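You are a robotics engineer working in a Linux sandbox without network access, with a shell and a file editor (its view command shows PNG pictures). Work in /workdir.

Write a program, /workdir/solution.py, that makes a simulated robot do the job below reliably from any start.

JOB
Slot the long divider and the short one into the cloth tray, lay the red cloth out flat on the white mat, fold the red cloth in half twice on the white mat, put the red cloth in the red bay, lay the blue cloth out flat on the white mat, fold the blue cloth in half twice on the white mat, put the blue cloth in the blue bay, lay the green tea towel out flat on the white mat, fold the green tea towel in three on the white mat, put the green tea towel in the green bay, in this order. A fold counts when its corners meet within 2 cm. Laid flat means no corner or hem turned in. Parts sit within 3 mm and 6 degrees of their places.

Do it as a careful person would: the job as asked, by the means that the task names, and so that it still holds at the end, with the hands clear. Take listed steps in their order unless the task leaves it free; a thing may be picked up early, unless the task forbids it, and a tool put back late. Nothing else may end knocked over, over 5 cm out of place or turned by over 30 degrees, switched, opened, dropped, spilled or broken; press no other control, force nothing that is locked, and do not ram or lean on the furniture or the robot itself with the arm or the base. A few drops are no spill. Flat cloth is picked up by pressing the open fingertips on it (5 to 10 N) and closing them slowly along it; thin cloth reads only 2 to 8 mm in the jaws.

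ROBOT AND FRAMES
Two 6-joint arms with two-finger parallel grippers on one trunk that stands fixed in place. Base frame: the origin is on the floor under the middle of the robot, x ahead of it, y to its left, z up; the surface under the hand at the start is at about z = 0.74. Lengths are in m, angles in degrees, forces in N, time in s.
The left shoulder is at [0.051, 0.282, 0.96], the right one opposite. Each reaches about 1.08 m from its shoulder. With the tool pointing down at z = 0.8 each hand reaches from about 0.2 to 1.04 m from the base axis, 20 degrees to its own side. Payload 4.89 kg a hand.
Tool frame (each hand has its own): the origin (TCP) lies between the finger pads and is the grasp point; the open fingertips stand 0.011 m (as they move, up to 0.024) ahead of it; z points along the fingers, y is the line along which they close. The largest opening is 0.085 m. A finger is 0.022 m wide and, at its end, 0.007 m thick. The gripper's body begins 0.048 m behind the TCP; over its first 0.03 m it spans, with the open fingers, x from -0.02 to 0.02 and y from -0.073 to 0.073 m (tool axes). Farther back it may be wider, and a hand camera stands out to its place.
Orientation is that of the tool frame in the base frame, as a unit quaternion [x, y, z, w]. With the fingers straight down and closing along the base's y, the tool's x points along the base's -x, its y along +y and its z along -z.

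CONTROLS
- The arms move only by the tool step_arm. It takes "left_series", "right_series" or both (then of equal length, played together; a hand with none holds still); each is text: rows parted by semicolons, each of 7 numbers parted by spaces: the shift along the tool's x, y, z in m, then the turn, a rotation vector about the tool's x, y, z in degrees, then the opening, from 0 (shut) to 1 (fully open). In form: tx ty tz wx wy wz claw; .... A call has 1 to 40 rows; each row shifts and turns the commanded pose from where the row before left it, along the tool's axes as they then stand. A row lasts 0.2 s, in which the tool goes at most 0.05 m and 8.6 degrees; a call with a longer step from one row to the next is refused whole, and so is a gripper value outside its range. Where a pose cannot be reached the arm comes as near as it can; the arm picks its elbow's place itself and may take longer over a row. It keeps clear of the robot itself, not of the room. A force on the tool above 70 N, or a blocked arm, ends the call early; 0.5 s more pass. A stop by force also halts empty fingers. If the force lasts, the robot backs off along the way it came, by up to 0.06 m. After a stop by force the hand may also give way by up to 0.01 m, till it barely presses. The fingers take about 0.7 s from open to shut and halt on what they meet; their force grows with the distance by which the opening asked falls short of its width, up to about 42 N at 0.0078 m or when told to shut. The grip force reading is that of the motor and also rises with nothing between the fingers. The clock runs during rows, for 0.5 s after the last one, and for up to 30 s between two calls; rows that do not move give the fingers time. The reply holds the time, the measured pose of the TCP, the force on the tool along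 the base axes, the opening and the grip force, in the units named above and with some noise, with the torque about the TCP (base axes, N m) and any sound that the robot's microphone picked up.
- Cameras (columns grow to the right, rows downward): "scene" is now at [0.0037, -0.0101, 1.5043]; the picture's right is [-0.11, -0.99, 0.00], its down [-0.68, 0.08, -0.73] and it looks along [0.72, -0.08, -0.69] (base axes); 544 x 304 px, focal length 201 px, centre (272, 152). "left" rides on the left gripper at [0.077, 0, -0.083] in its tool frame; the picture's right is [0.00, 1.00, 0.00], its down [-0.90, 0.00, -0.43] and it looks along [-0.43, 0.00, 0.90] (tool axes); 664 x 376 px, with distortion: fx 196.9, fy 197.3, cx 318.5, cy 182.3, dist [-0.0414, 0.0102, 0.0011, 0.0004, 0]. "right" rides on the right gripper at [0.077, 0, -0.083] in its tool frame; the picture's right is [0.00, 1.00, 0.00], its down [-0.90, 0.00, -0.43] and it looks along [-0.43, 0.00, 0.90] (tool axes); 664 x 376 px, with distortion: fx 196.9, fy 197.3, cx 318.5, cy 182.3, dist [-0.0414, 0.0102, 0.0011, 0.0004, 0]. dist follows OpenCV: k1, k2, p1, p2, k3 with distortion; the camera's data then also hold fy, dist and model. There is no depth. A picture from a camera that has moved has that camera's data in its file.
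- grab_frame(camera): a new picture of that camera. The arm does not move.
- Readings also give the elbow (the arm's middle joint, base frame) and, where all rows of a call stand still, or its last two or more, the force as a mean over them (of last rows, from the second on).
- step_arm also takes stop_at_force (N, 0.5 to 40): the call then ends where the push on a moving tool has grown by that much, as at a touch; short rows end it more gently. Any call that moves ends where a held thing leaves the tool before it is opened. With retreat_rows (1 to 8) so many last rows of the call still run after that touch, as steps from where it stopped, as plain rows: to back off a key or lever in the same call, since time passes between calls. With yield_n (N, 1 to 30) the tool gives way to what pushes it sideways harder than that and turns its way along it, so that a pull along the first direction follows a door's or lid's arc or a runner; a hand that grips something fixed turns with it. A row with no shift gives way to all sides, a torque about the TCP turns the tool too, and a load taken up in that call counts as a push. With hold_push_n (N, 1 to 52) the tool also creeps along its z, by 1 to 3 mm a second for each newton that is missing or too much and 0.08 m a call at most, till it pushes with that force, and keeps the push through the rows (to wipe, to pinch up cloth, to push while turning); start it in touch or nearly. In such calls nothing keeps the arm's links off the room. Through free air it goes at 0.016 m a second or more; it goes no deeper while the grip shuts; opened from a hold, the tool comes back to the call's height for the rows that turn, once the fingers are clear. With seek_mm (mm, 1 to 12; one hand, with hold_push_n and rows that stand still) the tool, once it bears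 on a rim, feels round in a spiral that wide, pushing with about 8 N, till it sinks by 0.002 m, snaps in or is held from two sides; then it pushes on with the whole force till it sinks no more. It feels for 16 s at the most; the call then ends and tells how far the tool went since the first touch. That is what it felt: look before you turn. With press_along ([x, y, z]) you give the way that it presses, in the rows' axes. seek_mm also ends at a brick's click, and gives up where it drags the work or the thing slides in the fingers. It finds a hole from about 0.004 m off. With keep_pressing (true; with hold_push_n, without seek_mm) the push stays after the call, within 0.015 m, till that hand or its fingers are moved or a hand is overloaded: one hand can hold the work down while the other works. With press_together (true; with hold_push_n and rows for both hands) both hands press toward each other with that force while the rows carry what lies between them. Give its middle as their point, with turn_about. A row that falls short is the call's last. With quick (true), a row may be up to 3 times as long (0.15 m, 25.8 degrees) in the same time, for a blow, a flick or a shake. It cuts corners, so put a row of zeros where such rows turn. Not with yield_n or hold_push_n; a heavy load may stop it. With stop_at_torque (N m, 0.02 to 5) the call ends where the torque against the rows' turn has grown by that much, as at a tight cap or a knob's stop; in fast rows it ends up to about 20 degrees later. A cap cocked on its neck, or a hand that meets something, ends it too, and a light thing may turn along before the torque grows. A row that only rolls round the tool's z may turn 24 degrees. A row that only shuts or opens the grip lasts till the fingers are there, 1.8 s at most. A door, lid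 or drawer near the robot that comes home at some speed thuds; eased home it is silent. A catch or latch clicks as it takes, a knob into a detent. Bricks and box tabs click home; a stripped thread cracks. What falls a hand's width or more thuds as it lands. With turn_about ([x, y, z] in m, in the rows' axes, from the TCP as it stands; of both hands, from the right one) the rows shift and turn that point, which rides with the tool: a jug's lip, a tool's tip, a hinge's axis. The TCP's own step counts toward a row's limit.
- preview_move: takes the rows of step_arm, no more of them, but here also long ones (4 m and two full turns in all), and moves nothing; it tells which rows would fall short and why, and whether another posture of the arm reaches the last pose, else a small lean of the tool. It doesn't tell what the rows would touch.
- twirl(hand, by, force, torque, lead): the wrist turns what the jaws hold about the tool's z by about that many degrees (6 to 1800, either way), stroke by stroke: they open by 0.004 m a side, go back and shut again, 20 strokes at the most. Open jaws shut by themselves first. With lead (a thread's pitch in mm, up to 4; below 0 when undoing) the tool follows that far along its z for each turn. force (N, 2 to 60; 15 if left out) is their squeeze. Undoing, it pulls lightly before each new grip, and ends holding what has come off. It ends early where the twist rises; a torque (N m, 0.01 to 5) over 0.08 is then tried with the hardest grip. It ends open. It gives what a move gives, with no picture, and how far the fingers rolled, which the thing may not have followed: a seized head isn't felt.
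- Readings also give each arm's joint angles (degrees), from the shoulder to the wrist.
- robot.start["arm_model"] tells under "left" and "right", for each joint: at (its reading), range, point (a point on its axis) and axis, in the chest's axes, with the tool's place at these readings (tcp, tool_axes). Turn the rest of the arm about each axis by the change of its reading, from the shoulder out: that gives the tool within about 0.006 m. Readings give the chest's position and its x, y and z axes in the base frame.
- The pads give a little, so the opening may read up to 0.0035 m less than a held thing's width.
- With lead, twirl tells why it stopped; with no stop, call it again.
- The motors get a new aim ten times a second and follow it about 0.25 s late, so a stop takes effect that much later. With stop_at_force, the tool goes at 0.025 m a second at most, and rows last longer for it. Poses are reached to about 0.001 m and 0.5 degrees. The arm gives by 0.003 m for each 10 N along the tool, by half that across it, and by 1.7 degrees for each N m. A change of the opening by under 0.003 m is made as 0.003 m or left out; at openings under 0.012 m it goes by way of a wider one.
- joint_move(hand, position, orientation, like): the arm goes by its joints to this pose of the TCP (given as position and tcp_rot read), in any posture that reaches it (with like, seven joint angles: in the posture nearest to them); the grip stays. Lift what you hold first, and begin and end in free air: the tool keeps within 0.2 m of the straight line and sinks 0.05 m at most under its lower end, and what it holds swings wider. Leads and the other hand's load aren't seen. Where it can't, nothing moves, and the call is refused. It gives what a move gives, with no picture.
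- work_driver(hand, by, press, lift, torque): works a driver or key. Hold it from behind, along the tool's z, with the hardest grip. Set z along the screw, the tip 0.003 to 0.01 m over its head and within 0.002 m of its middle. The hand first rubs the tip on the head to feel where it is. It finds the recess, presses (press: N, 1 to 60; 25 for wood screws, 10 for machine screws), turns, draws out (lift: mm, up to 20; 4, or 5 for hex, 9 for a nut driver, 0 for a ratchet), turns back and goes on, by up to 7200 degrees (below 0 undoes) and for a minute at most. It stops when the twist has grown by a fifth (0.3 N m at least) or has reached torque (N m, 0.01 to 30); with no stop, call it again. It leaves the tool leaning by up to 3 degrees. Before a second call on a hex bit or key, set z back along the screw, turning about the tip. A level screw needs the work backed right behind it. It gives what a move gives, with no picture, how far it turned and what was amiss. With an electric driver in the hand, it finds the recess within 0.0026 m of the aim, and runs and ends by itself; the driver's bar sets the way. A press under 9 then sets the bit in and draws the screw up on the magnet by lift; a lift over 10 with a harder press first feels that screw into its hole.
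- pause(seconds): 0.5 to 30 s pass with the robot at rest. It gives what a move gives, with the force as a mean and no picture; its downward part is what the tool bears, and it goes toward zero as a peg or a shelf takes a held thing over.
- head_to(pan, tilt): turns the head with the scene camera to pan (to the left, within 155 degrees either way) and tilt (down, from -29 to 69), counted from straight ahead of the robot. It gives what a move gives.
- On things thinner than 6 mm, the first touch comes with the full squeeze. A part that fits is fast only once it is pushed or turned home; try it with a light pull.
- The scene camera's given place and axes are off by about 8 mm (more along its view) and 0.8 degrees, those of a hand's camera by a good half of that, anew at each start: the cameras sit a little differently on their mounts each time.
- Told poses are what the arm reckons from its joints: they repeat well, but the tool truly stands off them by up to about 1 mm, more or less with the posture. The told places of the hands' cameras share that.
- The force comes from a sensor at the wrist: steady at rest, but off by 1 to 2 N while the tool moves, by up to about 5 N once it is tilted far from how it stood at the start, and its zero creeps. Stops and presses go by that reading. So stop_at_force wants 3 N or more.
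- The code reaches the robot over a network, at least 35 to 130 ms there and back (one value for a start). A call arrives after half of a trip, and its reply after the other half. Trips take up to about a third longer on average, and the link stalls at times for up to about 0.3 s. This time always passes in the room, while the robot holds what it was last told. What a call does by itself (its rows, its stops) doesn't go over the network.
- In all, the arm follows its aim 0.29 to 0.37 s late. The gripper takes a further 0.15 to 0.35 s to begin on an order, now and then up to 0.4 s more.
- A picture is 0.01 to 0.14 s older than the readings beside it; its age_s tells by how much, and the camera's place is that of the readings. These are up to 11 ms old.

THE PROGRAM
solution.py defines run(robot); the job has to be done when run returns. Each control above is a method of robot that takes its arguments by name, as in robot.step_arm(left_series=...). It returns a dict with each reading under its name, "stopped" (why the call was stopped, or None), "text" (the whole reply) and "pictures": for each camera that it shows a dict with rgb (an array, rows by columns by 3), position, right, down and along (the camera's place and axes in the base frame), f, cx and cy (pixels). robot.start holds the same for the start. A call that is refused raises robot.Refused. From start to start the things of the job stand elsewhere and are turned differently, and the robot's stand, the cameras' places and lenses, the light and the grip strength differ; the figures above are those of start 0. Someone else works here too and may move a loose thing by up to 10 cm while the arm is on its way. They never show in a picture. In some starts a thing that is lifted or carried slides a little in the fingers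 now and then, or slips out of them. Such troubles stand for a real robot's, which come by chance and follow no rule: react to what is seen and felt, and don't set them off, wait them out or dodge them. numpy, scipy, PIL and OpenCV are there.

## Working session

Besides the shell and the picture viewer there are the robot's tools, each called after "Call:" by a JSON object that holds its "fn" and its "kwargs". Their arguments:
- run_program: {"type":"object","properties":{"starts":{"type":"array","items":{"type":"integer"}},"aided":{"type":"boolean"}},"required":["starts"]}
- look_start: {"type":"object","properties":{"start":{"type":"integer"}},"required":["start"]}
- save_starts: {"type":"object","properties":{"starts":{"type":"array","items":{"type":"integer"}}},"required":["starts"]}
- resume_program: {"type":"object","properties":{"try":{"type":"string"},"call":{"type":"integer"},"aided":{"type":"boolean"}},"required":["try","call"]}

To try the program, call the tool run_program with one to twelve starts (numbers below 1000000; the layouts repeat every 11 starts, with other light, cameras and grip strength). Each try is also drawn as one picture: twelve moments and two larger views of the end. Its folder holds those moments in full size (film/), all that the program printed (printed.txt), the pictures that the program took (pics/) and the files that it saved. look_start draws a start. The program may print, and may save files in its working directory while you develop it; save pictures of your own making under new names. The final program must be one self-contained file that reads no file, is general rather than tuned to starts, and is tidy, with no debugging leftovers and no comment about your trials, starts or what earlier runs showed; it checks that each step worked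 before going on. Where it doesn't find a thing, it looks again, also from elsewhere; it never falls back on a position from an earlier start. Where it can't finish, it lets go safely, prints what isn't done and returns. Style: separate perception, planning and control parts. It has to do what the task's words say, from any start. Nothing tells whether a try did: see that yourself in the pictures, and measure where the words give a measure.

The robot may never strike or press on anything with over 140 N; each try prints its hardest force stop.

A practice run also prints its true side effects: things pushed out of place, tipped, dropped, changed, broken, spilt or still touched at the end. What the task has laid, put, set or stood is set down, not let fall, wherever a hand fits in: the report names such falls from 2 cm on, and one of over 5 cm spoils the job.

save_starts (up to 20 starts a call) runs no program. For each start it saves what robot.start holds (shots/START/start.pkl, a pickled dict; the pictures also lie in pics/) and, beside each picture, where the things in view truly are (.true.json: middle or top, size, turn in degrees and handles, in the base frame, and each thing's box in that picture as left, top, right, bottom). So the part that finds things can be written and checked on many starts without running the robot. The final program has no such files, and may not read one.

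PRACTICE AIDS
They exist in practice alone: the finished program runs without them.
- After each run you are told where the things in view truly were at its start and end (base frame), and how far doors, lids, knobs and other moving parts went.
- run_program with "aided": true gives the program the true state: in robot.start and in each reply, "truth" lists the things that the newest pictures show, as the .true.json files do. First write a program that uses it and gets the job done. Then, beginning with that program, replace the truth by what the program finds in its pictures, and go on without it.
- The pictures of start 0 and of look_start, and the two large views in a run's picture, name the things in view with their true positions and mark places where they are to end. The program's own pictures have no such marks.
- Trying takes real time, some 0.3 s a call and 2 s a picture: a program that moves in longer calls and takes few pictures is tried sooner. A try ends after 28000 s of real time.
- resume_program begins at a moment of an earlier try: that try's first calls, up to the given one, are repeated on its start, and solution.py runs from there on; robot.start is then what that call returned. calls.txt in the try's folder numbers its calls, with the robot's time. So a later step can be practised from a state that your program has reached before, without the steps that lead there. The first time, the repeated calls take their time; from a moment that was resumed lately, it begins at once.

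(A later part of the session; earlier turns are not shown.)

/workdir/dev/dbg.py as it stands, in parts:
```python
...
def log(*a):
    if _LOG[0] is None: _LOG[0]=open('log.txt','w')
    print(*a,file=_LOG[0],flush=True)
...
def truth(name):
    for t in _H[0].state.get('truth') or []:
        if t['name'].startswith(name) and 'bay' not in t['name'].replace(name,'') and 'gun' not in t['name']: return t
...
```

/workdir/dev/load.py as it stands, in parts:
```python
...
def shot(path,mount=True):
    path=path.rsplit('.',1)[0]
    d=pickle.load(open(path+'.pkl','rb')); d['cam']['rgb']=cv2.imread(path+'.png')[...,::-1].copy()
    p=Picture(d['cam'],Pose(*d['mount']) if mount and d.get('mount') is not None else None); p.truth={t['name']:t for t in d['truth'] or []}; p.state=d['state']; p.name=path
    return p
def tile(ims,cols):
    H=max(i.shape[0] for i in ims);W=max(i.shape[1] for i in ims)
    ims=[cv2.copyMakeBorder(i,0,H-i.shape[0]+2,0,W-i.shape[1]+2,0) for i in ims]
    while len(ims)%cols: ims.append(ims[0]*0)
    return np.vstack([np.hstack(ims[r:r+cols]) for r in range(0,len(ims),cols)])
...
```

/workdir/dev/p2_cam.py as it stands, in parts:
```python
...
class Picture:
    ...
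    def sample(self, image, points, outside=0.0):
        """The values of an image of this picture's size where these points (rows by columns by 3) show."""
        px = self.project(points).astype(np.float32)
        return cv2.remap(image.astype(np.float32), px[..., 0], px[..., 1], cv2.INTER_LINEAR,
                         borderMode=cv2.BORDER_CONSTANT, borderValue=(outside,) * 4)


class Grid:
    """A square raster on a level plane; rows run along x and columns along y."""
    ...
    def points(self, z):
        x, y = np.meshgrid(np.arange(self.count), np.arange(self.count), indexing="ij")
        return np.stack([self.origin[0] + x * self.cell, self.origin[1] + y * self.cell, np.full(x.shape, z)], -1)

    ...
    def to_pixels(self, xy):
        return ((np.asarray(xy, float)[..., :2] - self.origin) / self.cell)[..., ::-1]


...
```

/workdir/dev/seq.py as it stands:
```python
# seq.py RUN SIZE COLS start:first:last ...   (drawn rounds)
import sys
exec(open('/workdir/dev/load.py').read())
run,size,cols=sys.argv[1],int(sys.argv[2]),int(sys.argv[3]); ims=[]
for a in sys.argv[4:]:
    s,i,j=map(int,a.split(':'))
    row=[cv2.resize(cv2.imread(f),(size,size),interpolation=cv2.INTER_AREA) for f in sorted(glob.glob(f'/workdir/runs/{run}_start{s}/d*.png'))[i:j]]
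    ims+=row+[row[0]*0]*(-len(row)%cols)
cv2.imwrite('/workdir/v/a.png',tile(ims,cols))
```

View /workdir/v/a.png

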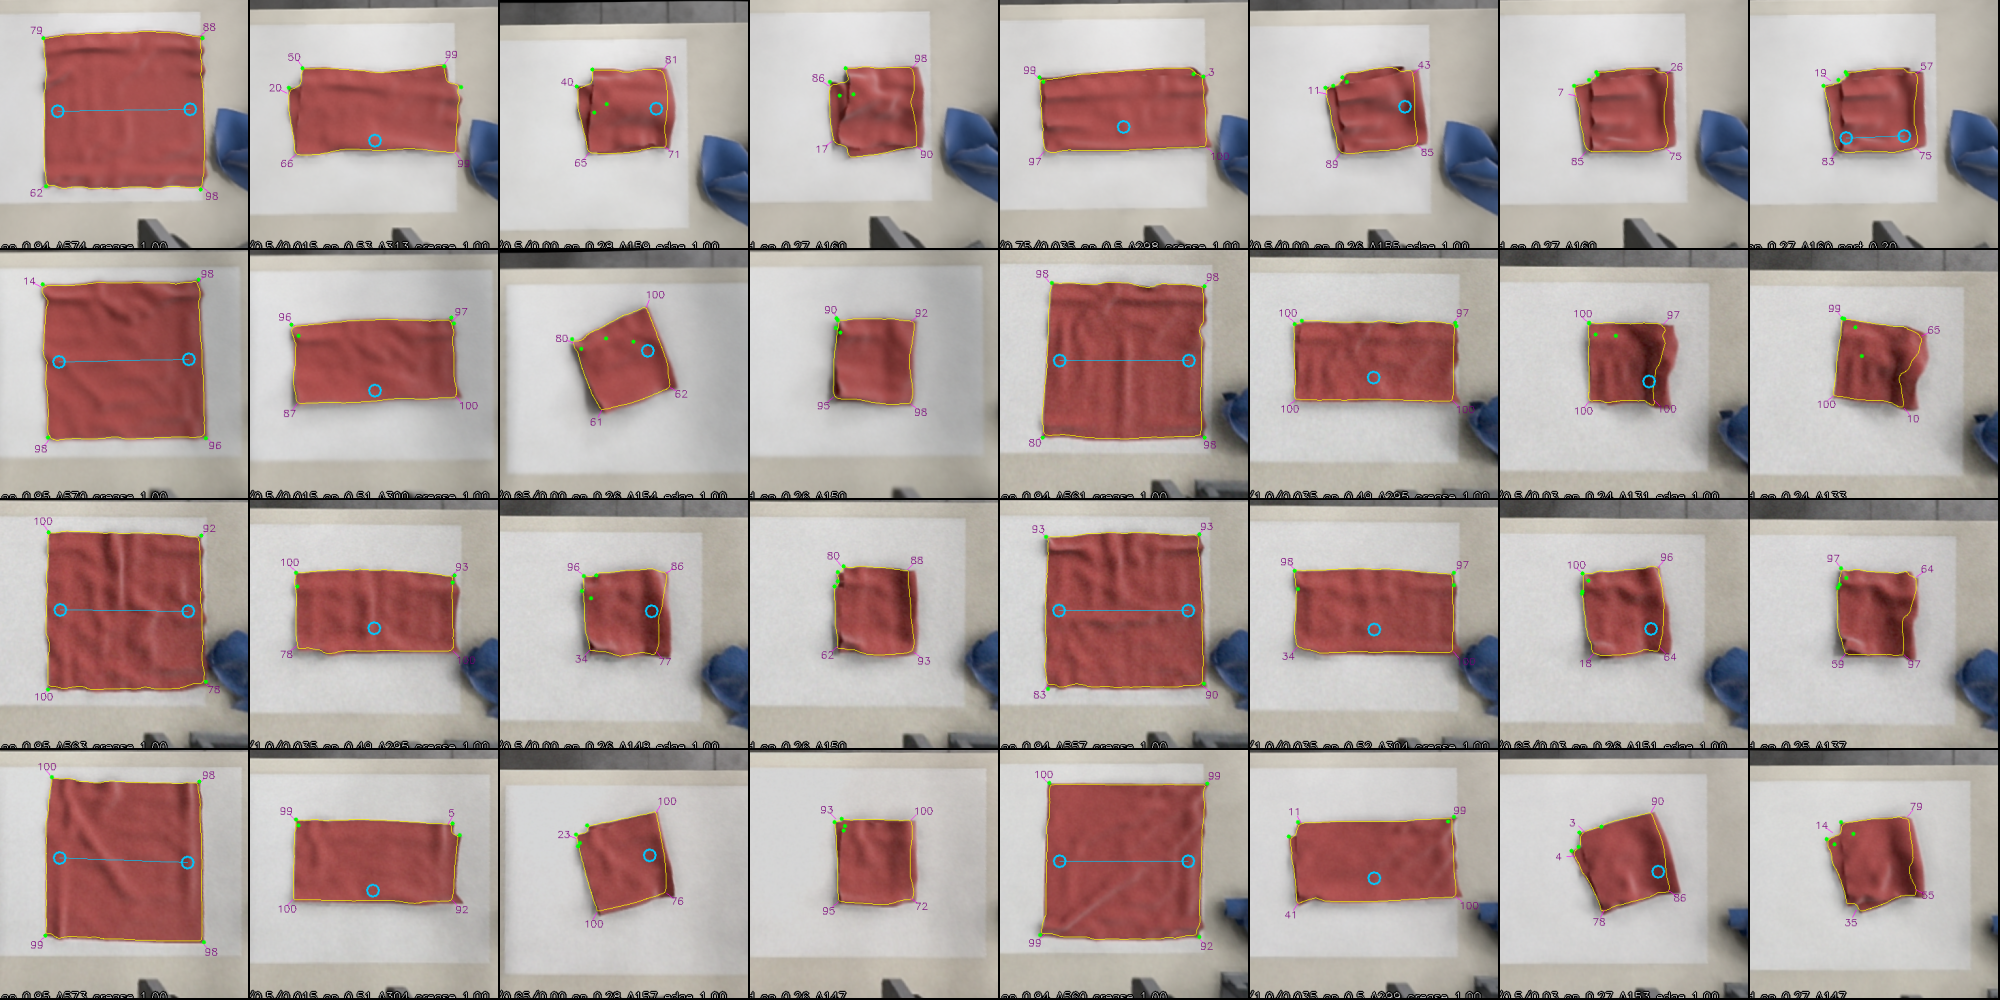

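```bash
cd /workdir; cat > /tmp/a.py <<'E'
import re,glob,numpy as np
np.set_printoptions(precision=0,suppress=True,linewidth=200)
def hands(l): return {m[0]:(np.array(m[1].split(),float),float(m[2]),eval(m[3])) for m in re.findall(r'([lr]):\[([^\]]*)\] o=([\d.]+) F=(\[[^\]]*\])',l)}
cs=lambda l:np.array(eval(re.search(r'\[\[.*\]\]',l)[0]))*1000
for d in sorted(glob.glob('runs/012_start*')):
    L=open(d+'/log.txt').read().split('\n')
    for i,l in enumerate(L):
        if 'plan crease f1' in l:
            c0=cs(L[i-1]); o=np.argsort(c0[:,0]); near=o[:2][np.argsort(-c0[o[:2],1])]; far=o[2:][np.argsort(-c0[o[2:],1])]
            j=i
            while '* lifted' not in L[j]: j+=1
            h=hands(L[j-2]); c1=cs(L[j]); k=j
            while '* laid' not in L[k]: k+=1
            c2=cs(L[k])
            while '* fold1' not in L[k]: k+=1
            c3=cs(L[k]); H=hands(L[j-1])
            print(d[-2:],'len',c0[far,0]-c0[near,0],'pinch-mid',np.array([h[s][0][0]*1000-(c0[a,0]+c0[b,0])/2 for s,a,b in zip('lr',near,far)]),'o',[h[s][1] for s in 'lr'],
              'hang near',np.array([H[s][0][2]*1000 for s in 'lr'])-c1[near,2],'far',np.array([H[s][0][2]*1000 for s in 'lr'])-c1[far,2],'laid top-bot',(c2[near]-c2[far]).T[0],'end',(c3[near]-c3[far]).ravel())
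E
python3 /tmp/a.py; ls runs/012_start4 | grep png | head -30 | tr '\n' ' '
```

```text
10 len [235. 233.] pinch-mid [2. 4.] o [0.0019, 0.0024] hang near [133. 122.] far [131. 119.] laid top-bot [ -7. -19.] end [ -7.   9.   7. -22.  14.   0.]
t2 len [232. 227.] pinch-mid [-6. -0.] o [0.0024, 0.0024] hang near [111. 144.] far [143. 118.] laid top-bot [ 33. -30.] end [ 32.  26.  -4. -30.  21.  -1.]
t2 len [219. 236.] pinch-mid [4. 0.] o [0.0091, 0.0024] hang near [120. 121.] far [122. 128.] laid top-bot [3. 7.] end [ 4. 15. -7.  7.  6.  3.]
t4 len [243. 235.] pinch-mid [2. 2.] o [0.0021, 0.0021] hang near [133. 131.] far [136. 127.] laid top-bot [ -9. -17.] end [ -9.  -4.   2. -17. -11.  -6.]
t5 len [232. 237.] pinch-mid [-2.  0.] o [0.002, 0.0024] hang near [132. 133.] far [134. 134.] laid top-bot [-5. -5.] end [-5. -2.  2. -5. 11. -1.]
t5 len [224. 241.] pinch-mid [ 4. -2.] o [0.0024, 0.0024] hang near [133. 133.] far [123. 118.] laid top-bot [-11. -21.] end [-11.   3.   0. -21.  -2.  -4.]
t5 len [229. 233.] pinch-mid [ 4. -2.] o [0.0024, 0.0024] hang near [133. 131.] far [126. 114.] laid top-bot [-19. -29.] end [-19.   0.   0. -28.  -5.  -1.]
t7 len [236. 234.] pinch-mid [ 2. -1.] o [0.0, 0.008] hang near [163. 124.] far [155. 123.] laid top-bot [-156.   57.] end [-153.  131.   -5.   53.  -78.  -14.]
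t8 len [246. 243.] pinch-mid [2. 4.] o [0.002, 0.002] hang near [135. 134.] far [130. 134.] laid top-bot [-17.  -9.] end [-18. -11.  -2.  -9.  -4.   0.]
d0043.png d0053.png d0062.png d0071.png d0080.png d0089.png d0098.png d0108.png d0118.png d0121.png d0130.png d0139.png d0148.png d0158.png d0167.png d0176.png d0185.png d0194.png d0204.png d0213.png film.png g0001_left.png g0002_right.png g0005_right.png g0007_right.png g0009_right.png g0011_right.png g0014_left.png g0016_left.png g0018_left.png 
```

```bash
cd /workdir; cat > /tmp/b.py <<'E'
exec(open('/workdir/dev/load.py').read())
fs=sorted(glob.glob('runs/012_start3/g*.png'))[10:19]
cv2.imwrite('v/a.png',tile([np.clip(255*(shot(f).rgb/230)**0.75,0,255).astype(np.uint8)[...,::-1] for f in fs],3)); print(fs)
E
python3 /tmp/b.py
```

```text
['runs/012_start3/g0023_right.png', 'runs/012_start3/g0025_right.png', 'runs/012_start3/g0027_right.png', 'runs/012_start3/g0029_right.png', 'runs/012_start3/g0031_right.png', 'runs/012_start3/g0033_right.png', 'runs/012_start3/g0036_left.png', 'runs/012_start3/g0038_left.png', 'runs/012_start3/g0040_left.png']
```

View /workdir/v/a.png

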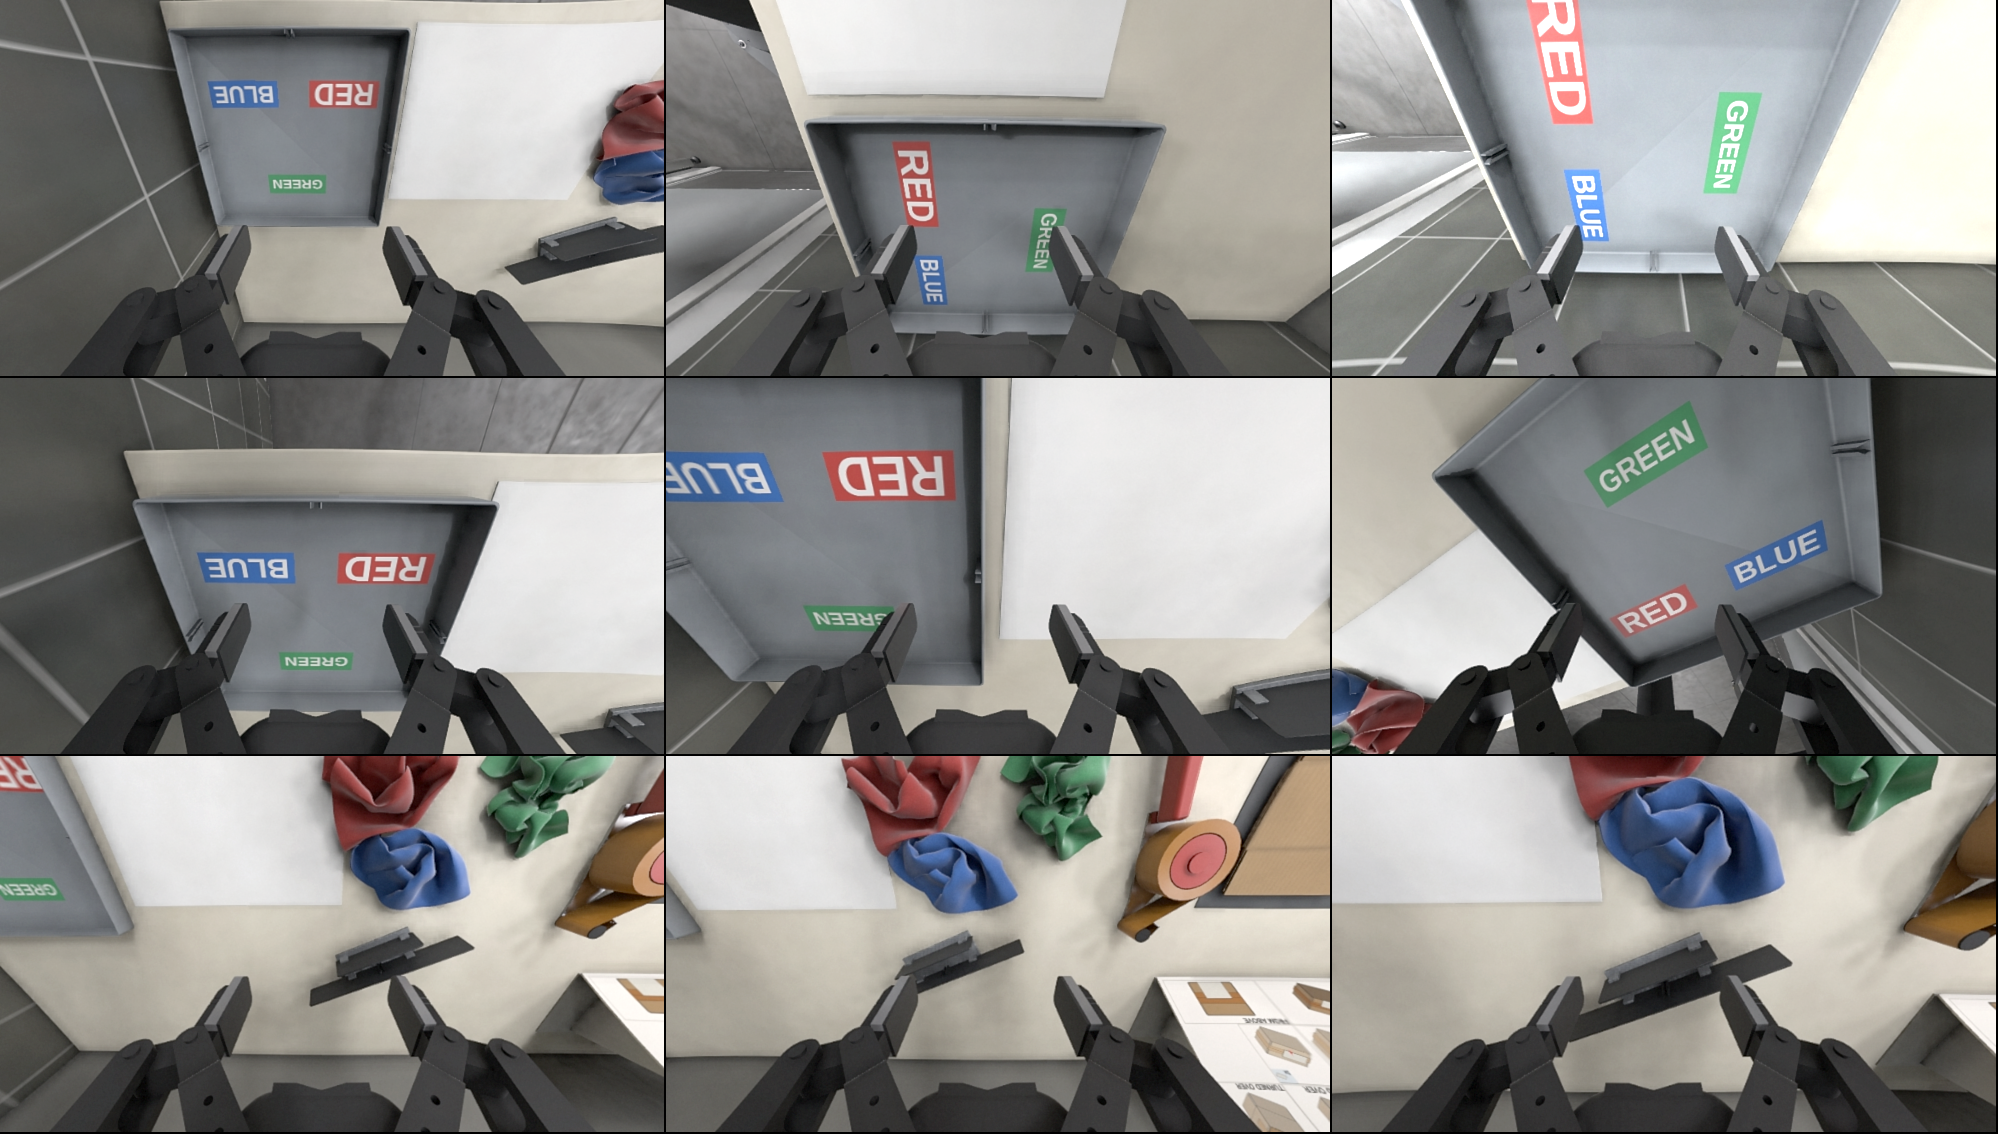

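```bash
cd /workdir; python3 dev/seq.py 012 220 9 0:1:19 10:0:9 9:1:19 1:0:9 6:6:15
```

```text
(no output)
```

View /workdir/v/a.png

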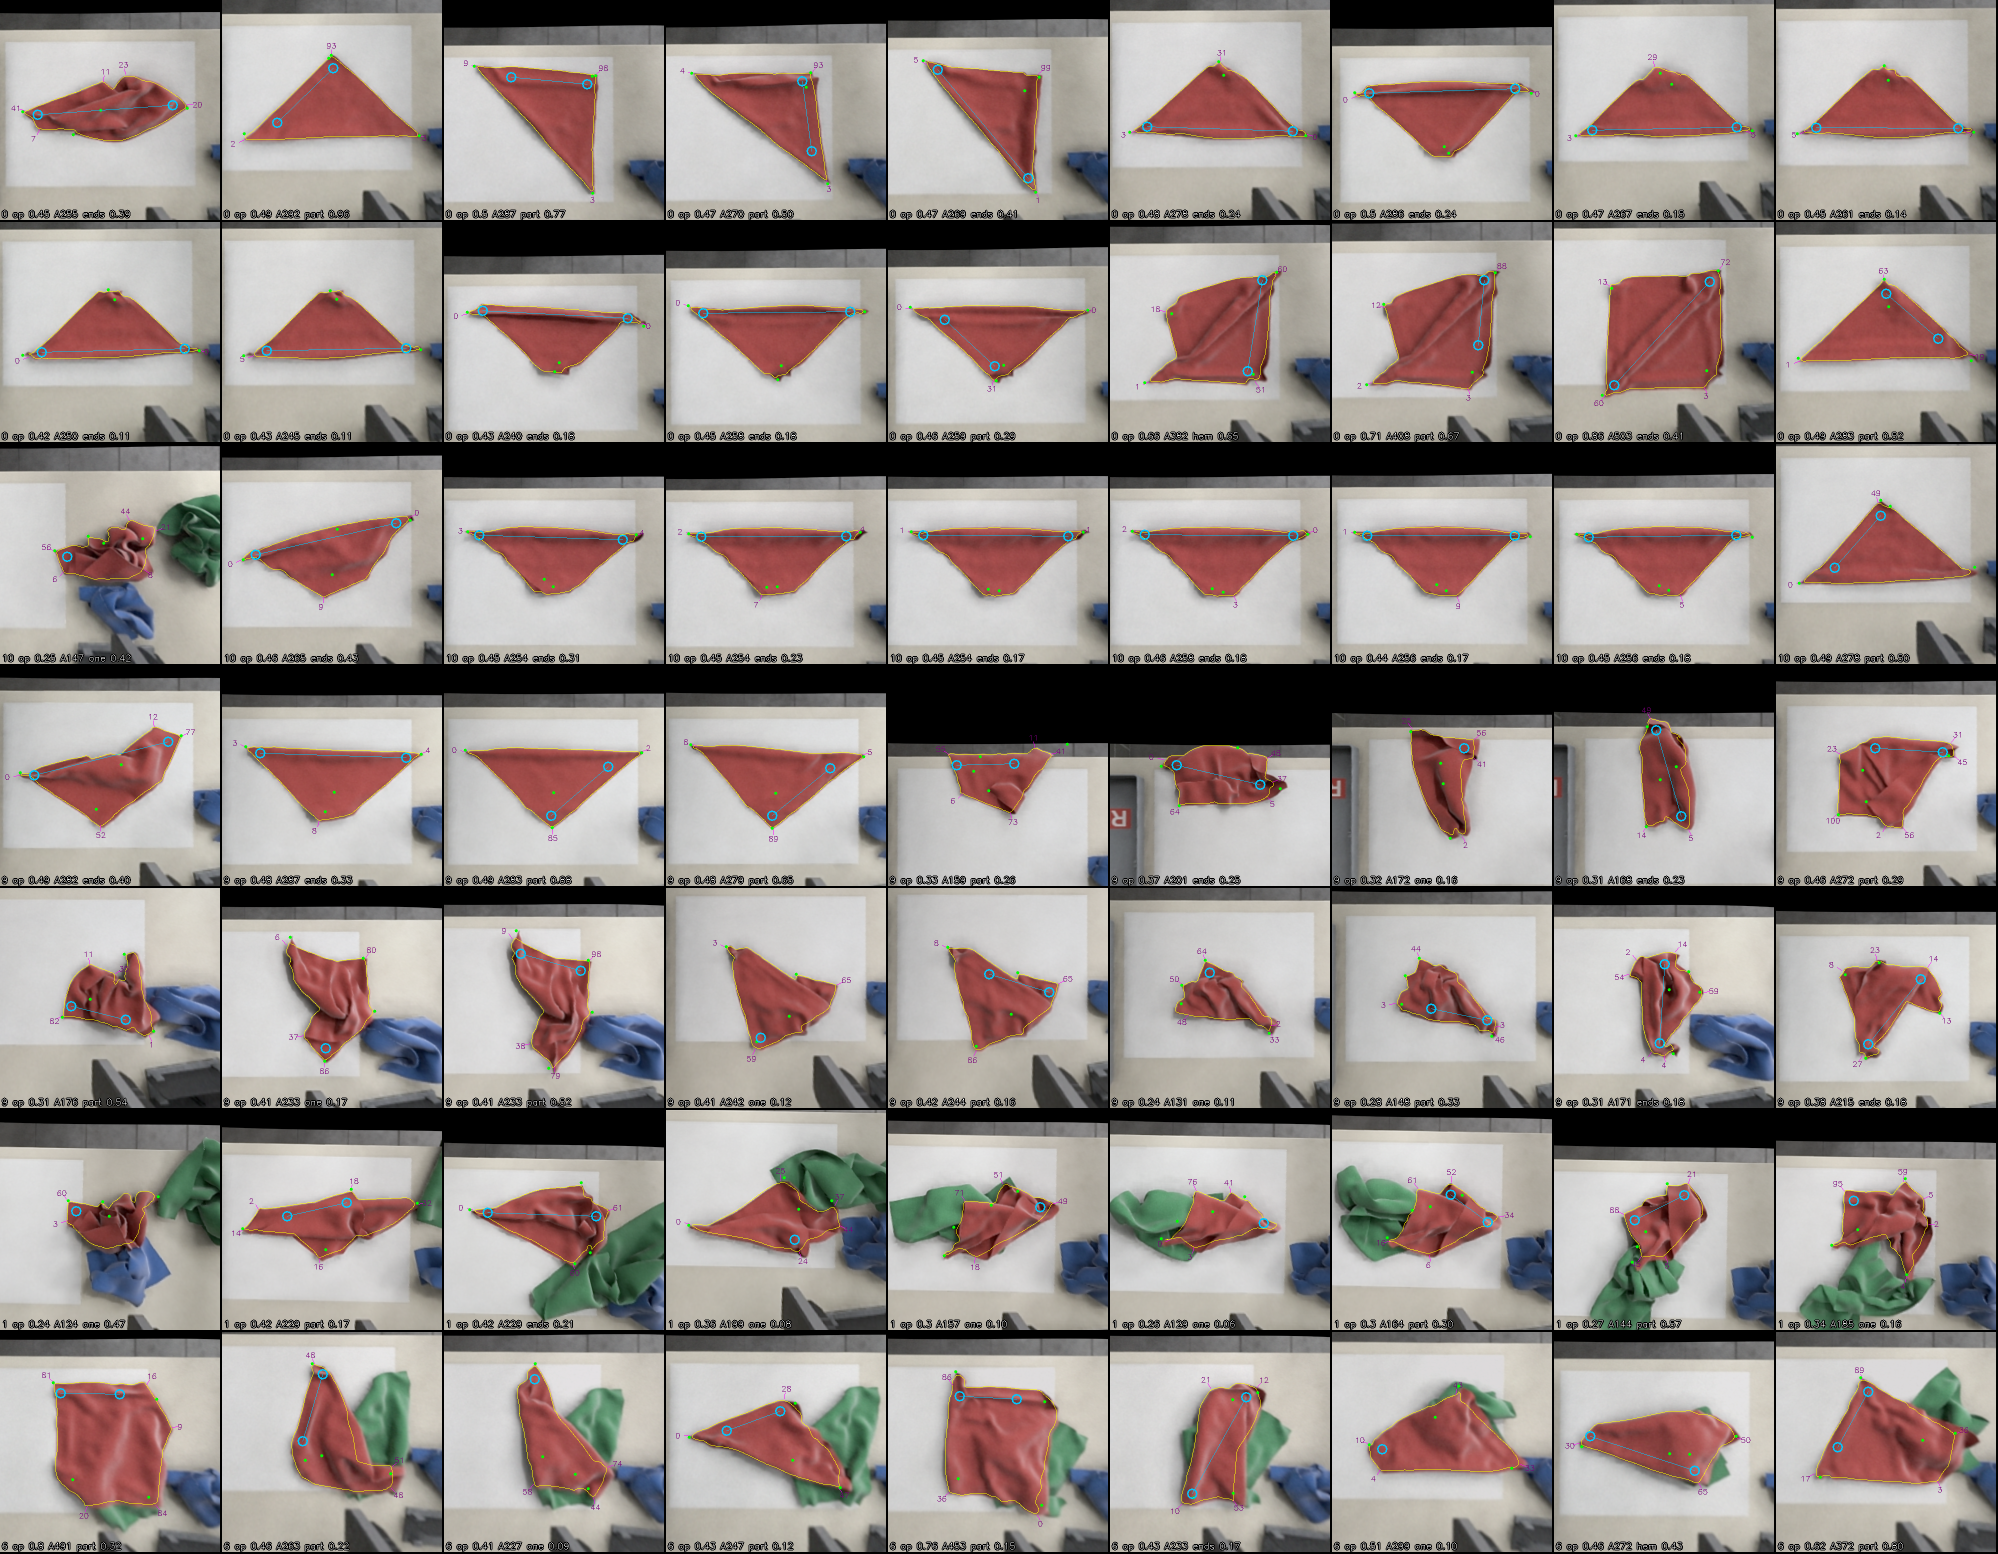

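```bash
cd /workdir; cat > /tmp/b.py <<'E'
exec(open('/workdir/dev/load.py').read())
ims=[]
for st,n in ((1,(0,1,2,3)),(6,(0,1,2,3,4,5,6,7))):
    ds=sorted(glob.glob(f'runs/012_start{st}/d*.png'))
    for k in n:
        N=int(ds[k][-8:-4]); p=shot(f'runs/012_start{st}/g{N-1:04d}_left.png'); my=p.truth.get('white mat',{'top':[0,{1:-.13,6:-.28}[st]]})['top'][1]
        g=Grid((0.75,my+0.22),0.33,0.0014); im=np.clip(255*(p.sample(p.rgb,g.points(0.745))/230)**0.75,0,255).astype(np.uint8)[100:-80,:,::-1].copy()
        for nm,col in (('red cloth',(0,255,255)),('green tea towel',(255,255,0))):
            if nm in p.truth:
                for q in p.truth[nm]['own_corners']: cv2.circle(im,tuple(int(v) for v in g.to_pixels(q)-[0,100]),3,col,-1)
        ims.append(im)
cv2.imwrite('v/a.png',tile(ims,4))
E
python3 /tmp/b.py; grep -v '^\[' runs/012_start1/log.txt | sed -n 3,13p | cut -c1-200;  grep -n -B3 -A3 'force' runs/012_start9/log.txt | cut -c1-260 | head -20
```

```text
    * view red open 0.24 [[0.671, 0.212, 0.747], [0.681, 0.101, 0.744], [0.679, 0.032, 0.743], [0.71, 0.114, 0.79]] sides [0.111 0.069 0.099 0.114] top 0.809
   plan one 0.47 cost 0.15 spin 51 draw -91 ['right']
    * lifted red open 0.14 [[0.681, 0.192, 0.787], [0.735, 0.025, 0.86], [0.742, 0.031, 1.088], [0.682, 0.097, 0.885]] sides [0.19  0.228 0.222 0.136] top 1.088
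    * laid red open 0.41 [[0.692, 0.072, 0.747], [0.785, -0.11, 0.743], [0.739, -0.275, 0.764], [0.664, -0.059, 0.743]] sides [0.204 0.173 0.23  0.134] top 0.767
   release plain
    * view red open 0.42 [[0.692, 0.073, 0.747], [0.785, -0.11, 0.743], [0.743, -0.276, 0.755], [0.664, -0.059, 0.744]] sides [0.205 0.172 0.231 0.135] top 0.767
   plan part 0.17 cost 0.28 spin -14 draw 179 ['left', 'right']
    * lifted red open 0.17 [[0.734, 0.052, 0.871], [0.735, -0.002, 0.848], [0.704, -0.187, 0.925], [0.728, 0.021, 0.973]] sides [0.059 0.203 0.215 0.107] top 1.0
    * laid red open 0.39 [[0.762, 0.044, 0.75], [0.785, 0.013, 0.744], [0.677, -0.195, 0.744], [0.64, 0.029, 0.743]] sides [0.039 0.234 0.227 0.123] top 0.768
   release plain
    * view red open 0.42 [[0.764, 0.044, 0.751], [0.786, 0.013, 0.744], [0.678, -0.197, 0.743], [0.624, 0.026, 0.744]] sides [0.039 0.236 0.229 0.141] top 0.77
156-[121] step_arm  38s t=295.4 l:[ 0.58  -0.428  0.769] o=0.0024 F=[0.1, 1.6, 5.0] r:[ 0.752 -0.378  0.769] o=0.0056 F=[-0.4, -0.7, 8.6] 
157-[122] step_arm  13s t=298.8 l:[ 0.575 -0.447  0.949] o=0.0024 F=[6.5, 0.3, -15.6] r:[ 0.723 -0.533  0.942] o=0.002 F=[-11.5, 12.8, -20.4] 
158-    * lifted red open 0.22 [[0.684, -0.408, 0.746], [0.717, -0.53, 0.788], [0.716, -0.539, 0.841], [0.579, -0.453, 0.933]] sides [0.133 0.054 0.186 0.219] top 0.942
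159:[123] step_arm  3s t=300.1 l:[ 0.573 -0.444  0.946] o=0.0024 F=[4.9, -0.4, -11.1] r:[ 0.723 -0.532  0.938] o=0.002 F=[-6.3, 6.3, -10.4] stopped in row 3 (left hand): the force on the tool changed by as much as was asked; the commanded pose now lies on the 
160-[124] step_arm  12s t=303.9 l:[ 0.698 -0.237  0.777] o=0.0024 F=[0.1, -5.5, -1.3] r:[ 0.849 -0.325  0.778] o=0.002 F=[-12.9, -5.9, 0.1] 
161-    * laid red open 0.44 [[0.73, -0.413, 0.745], [0.815, -0.449, 0.749], [0.814, -0.4, 0.745], [0.702, -0.244, 0.762]] sides [0.092 0.049 0.193 0.172] top 0.77
162-   release plain
--
185-[140] step_arm  6s t=347.8 l:[ 0.836 -0.228  0.77 ] o=0.034 F=[-0.4, -1.3, 3.3] r:[ 0.81  -0.337  0.767] o=0.034 F=[-1.4, -0.1, 6.5] 
186-[141] step_arm  73s t=361.8 l:[ 0.836 -0.229  0.771] o=0.0071 F=[-0.6, -1.9, 3.7] r:[ 0.81  -0.337  0.768] o=0.0024 F=[0.2, -0.8, 4.1] 
187-[142] step_arm  13s t=364.5 l:[ 0.79  -0.223  0.97 ] o=0.0024 F=[-0.7, -4.4, -17.1] r:[ 0.769 -0.329  0.997] o=0.0 F=[0.4, -0.5, -2.5] stopped in row 10 (right hand): the held thing left the tool; the commanded pose is now the measured one
188:[143] step_arm  7s t=366.2 l:[ 0.74  -0.212  1.002] o=0.0 F=[0.9, -2.5, -4.1] r:[ 0.723 -0.322  1.009] o=0.0 F=[0.3, -0.2, -1.9] stopped in row 6 (left hand): the force on the tool passed its limit at 70 N (the readings are from after the stop); the comman
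189-[144] step_arm  4s t=368.8 l:[ 0.731 -0.177  1.04 ] o=0.0517 F=[0.7, -1.4, -3.5] r:[ 0.724 -0.32   1.071] o=0.0508 F=[0.2, 0.1, -0.7] 
190-[145] step_arm  3s t=372.2 l:[ 0.741 -0.185  1.032] o=0.0853 F=[0.5, 0.3, -0.4] r:[ 0.741 -0.455  1.031] o=0.0853 F=[-0.7, 0.3, -1.3] 
191-[146] grab_frame left 1s t=372.2 
--
322-[243] step_arm  35s t=675.1 l:[ 0.634 -0.316  0.769] o=0.002 F=[-0.3, 2.0, 5.2] r:[ 0.8   -0.329  0.769] o=0.0088 F=[0.3, 1.3, 5.7] 
323-[244] step_arm  20s t=680.0 l:[ 0.695 -0.172  0.935] o=0.0015 F=[-2.4, -14.2, -36.9] r:[ 0.785 -0.312  0.956] o=0.002 F=[-0.2, 0.2, -1.2] 
324-    * lifted red open 0.21 [[0.627, -0.279, 0.751], [0.691, -0.15, 0.916], [0.789, -0.324, 0.935], [0.746, -0.334, 0.743]] sides [0.219 0.201 0.197 0.131] top 0.945
325:[245] step_arm  7s t=681.3 l:[ 0.692 -0.168  0.93 ] o=0.0015 F=[-0.7, -4.5, -12.9] r:[ 0.787 -0.316  0.957] o=0.002 F=[-1.0, 1.1, -1.4] stopped in row 4 (right hand): the force on the tool changed by as much as was asked; the commanded pose now lies on the
```

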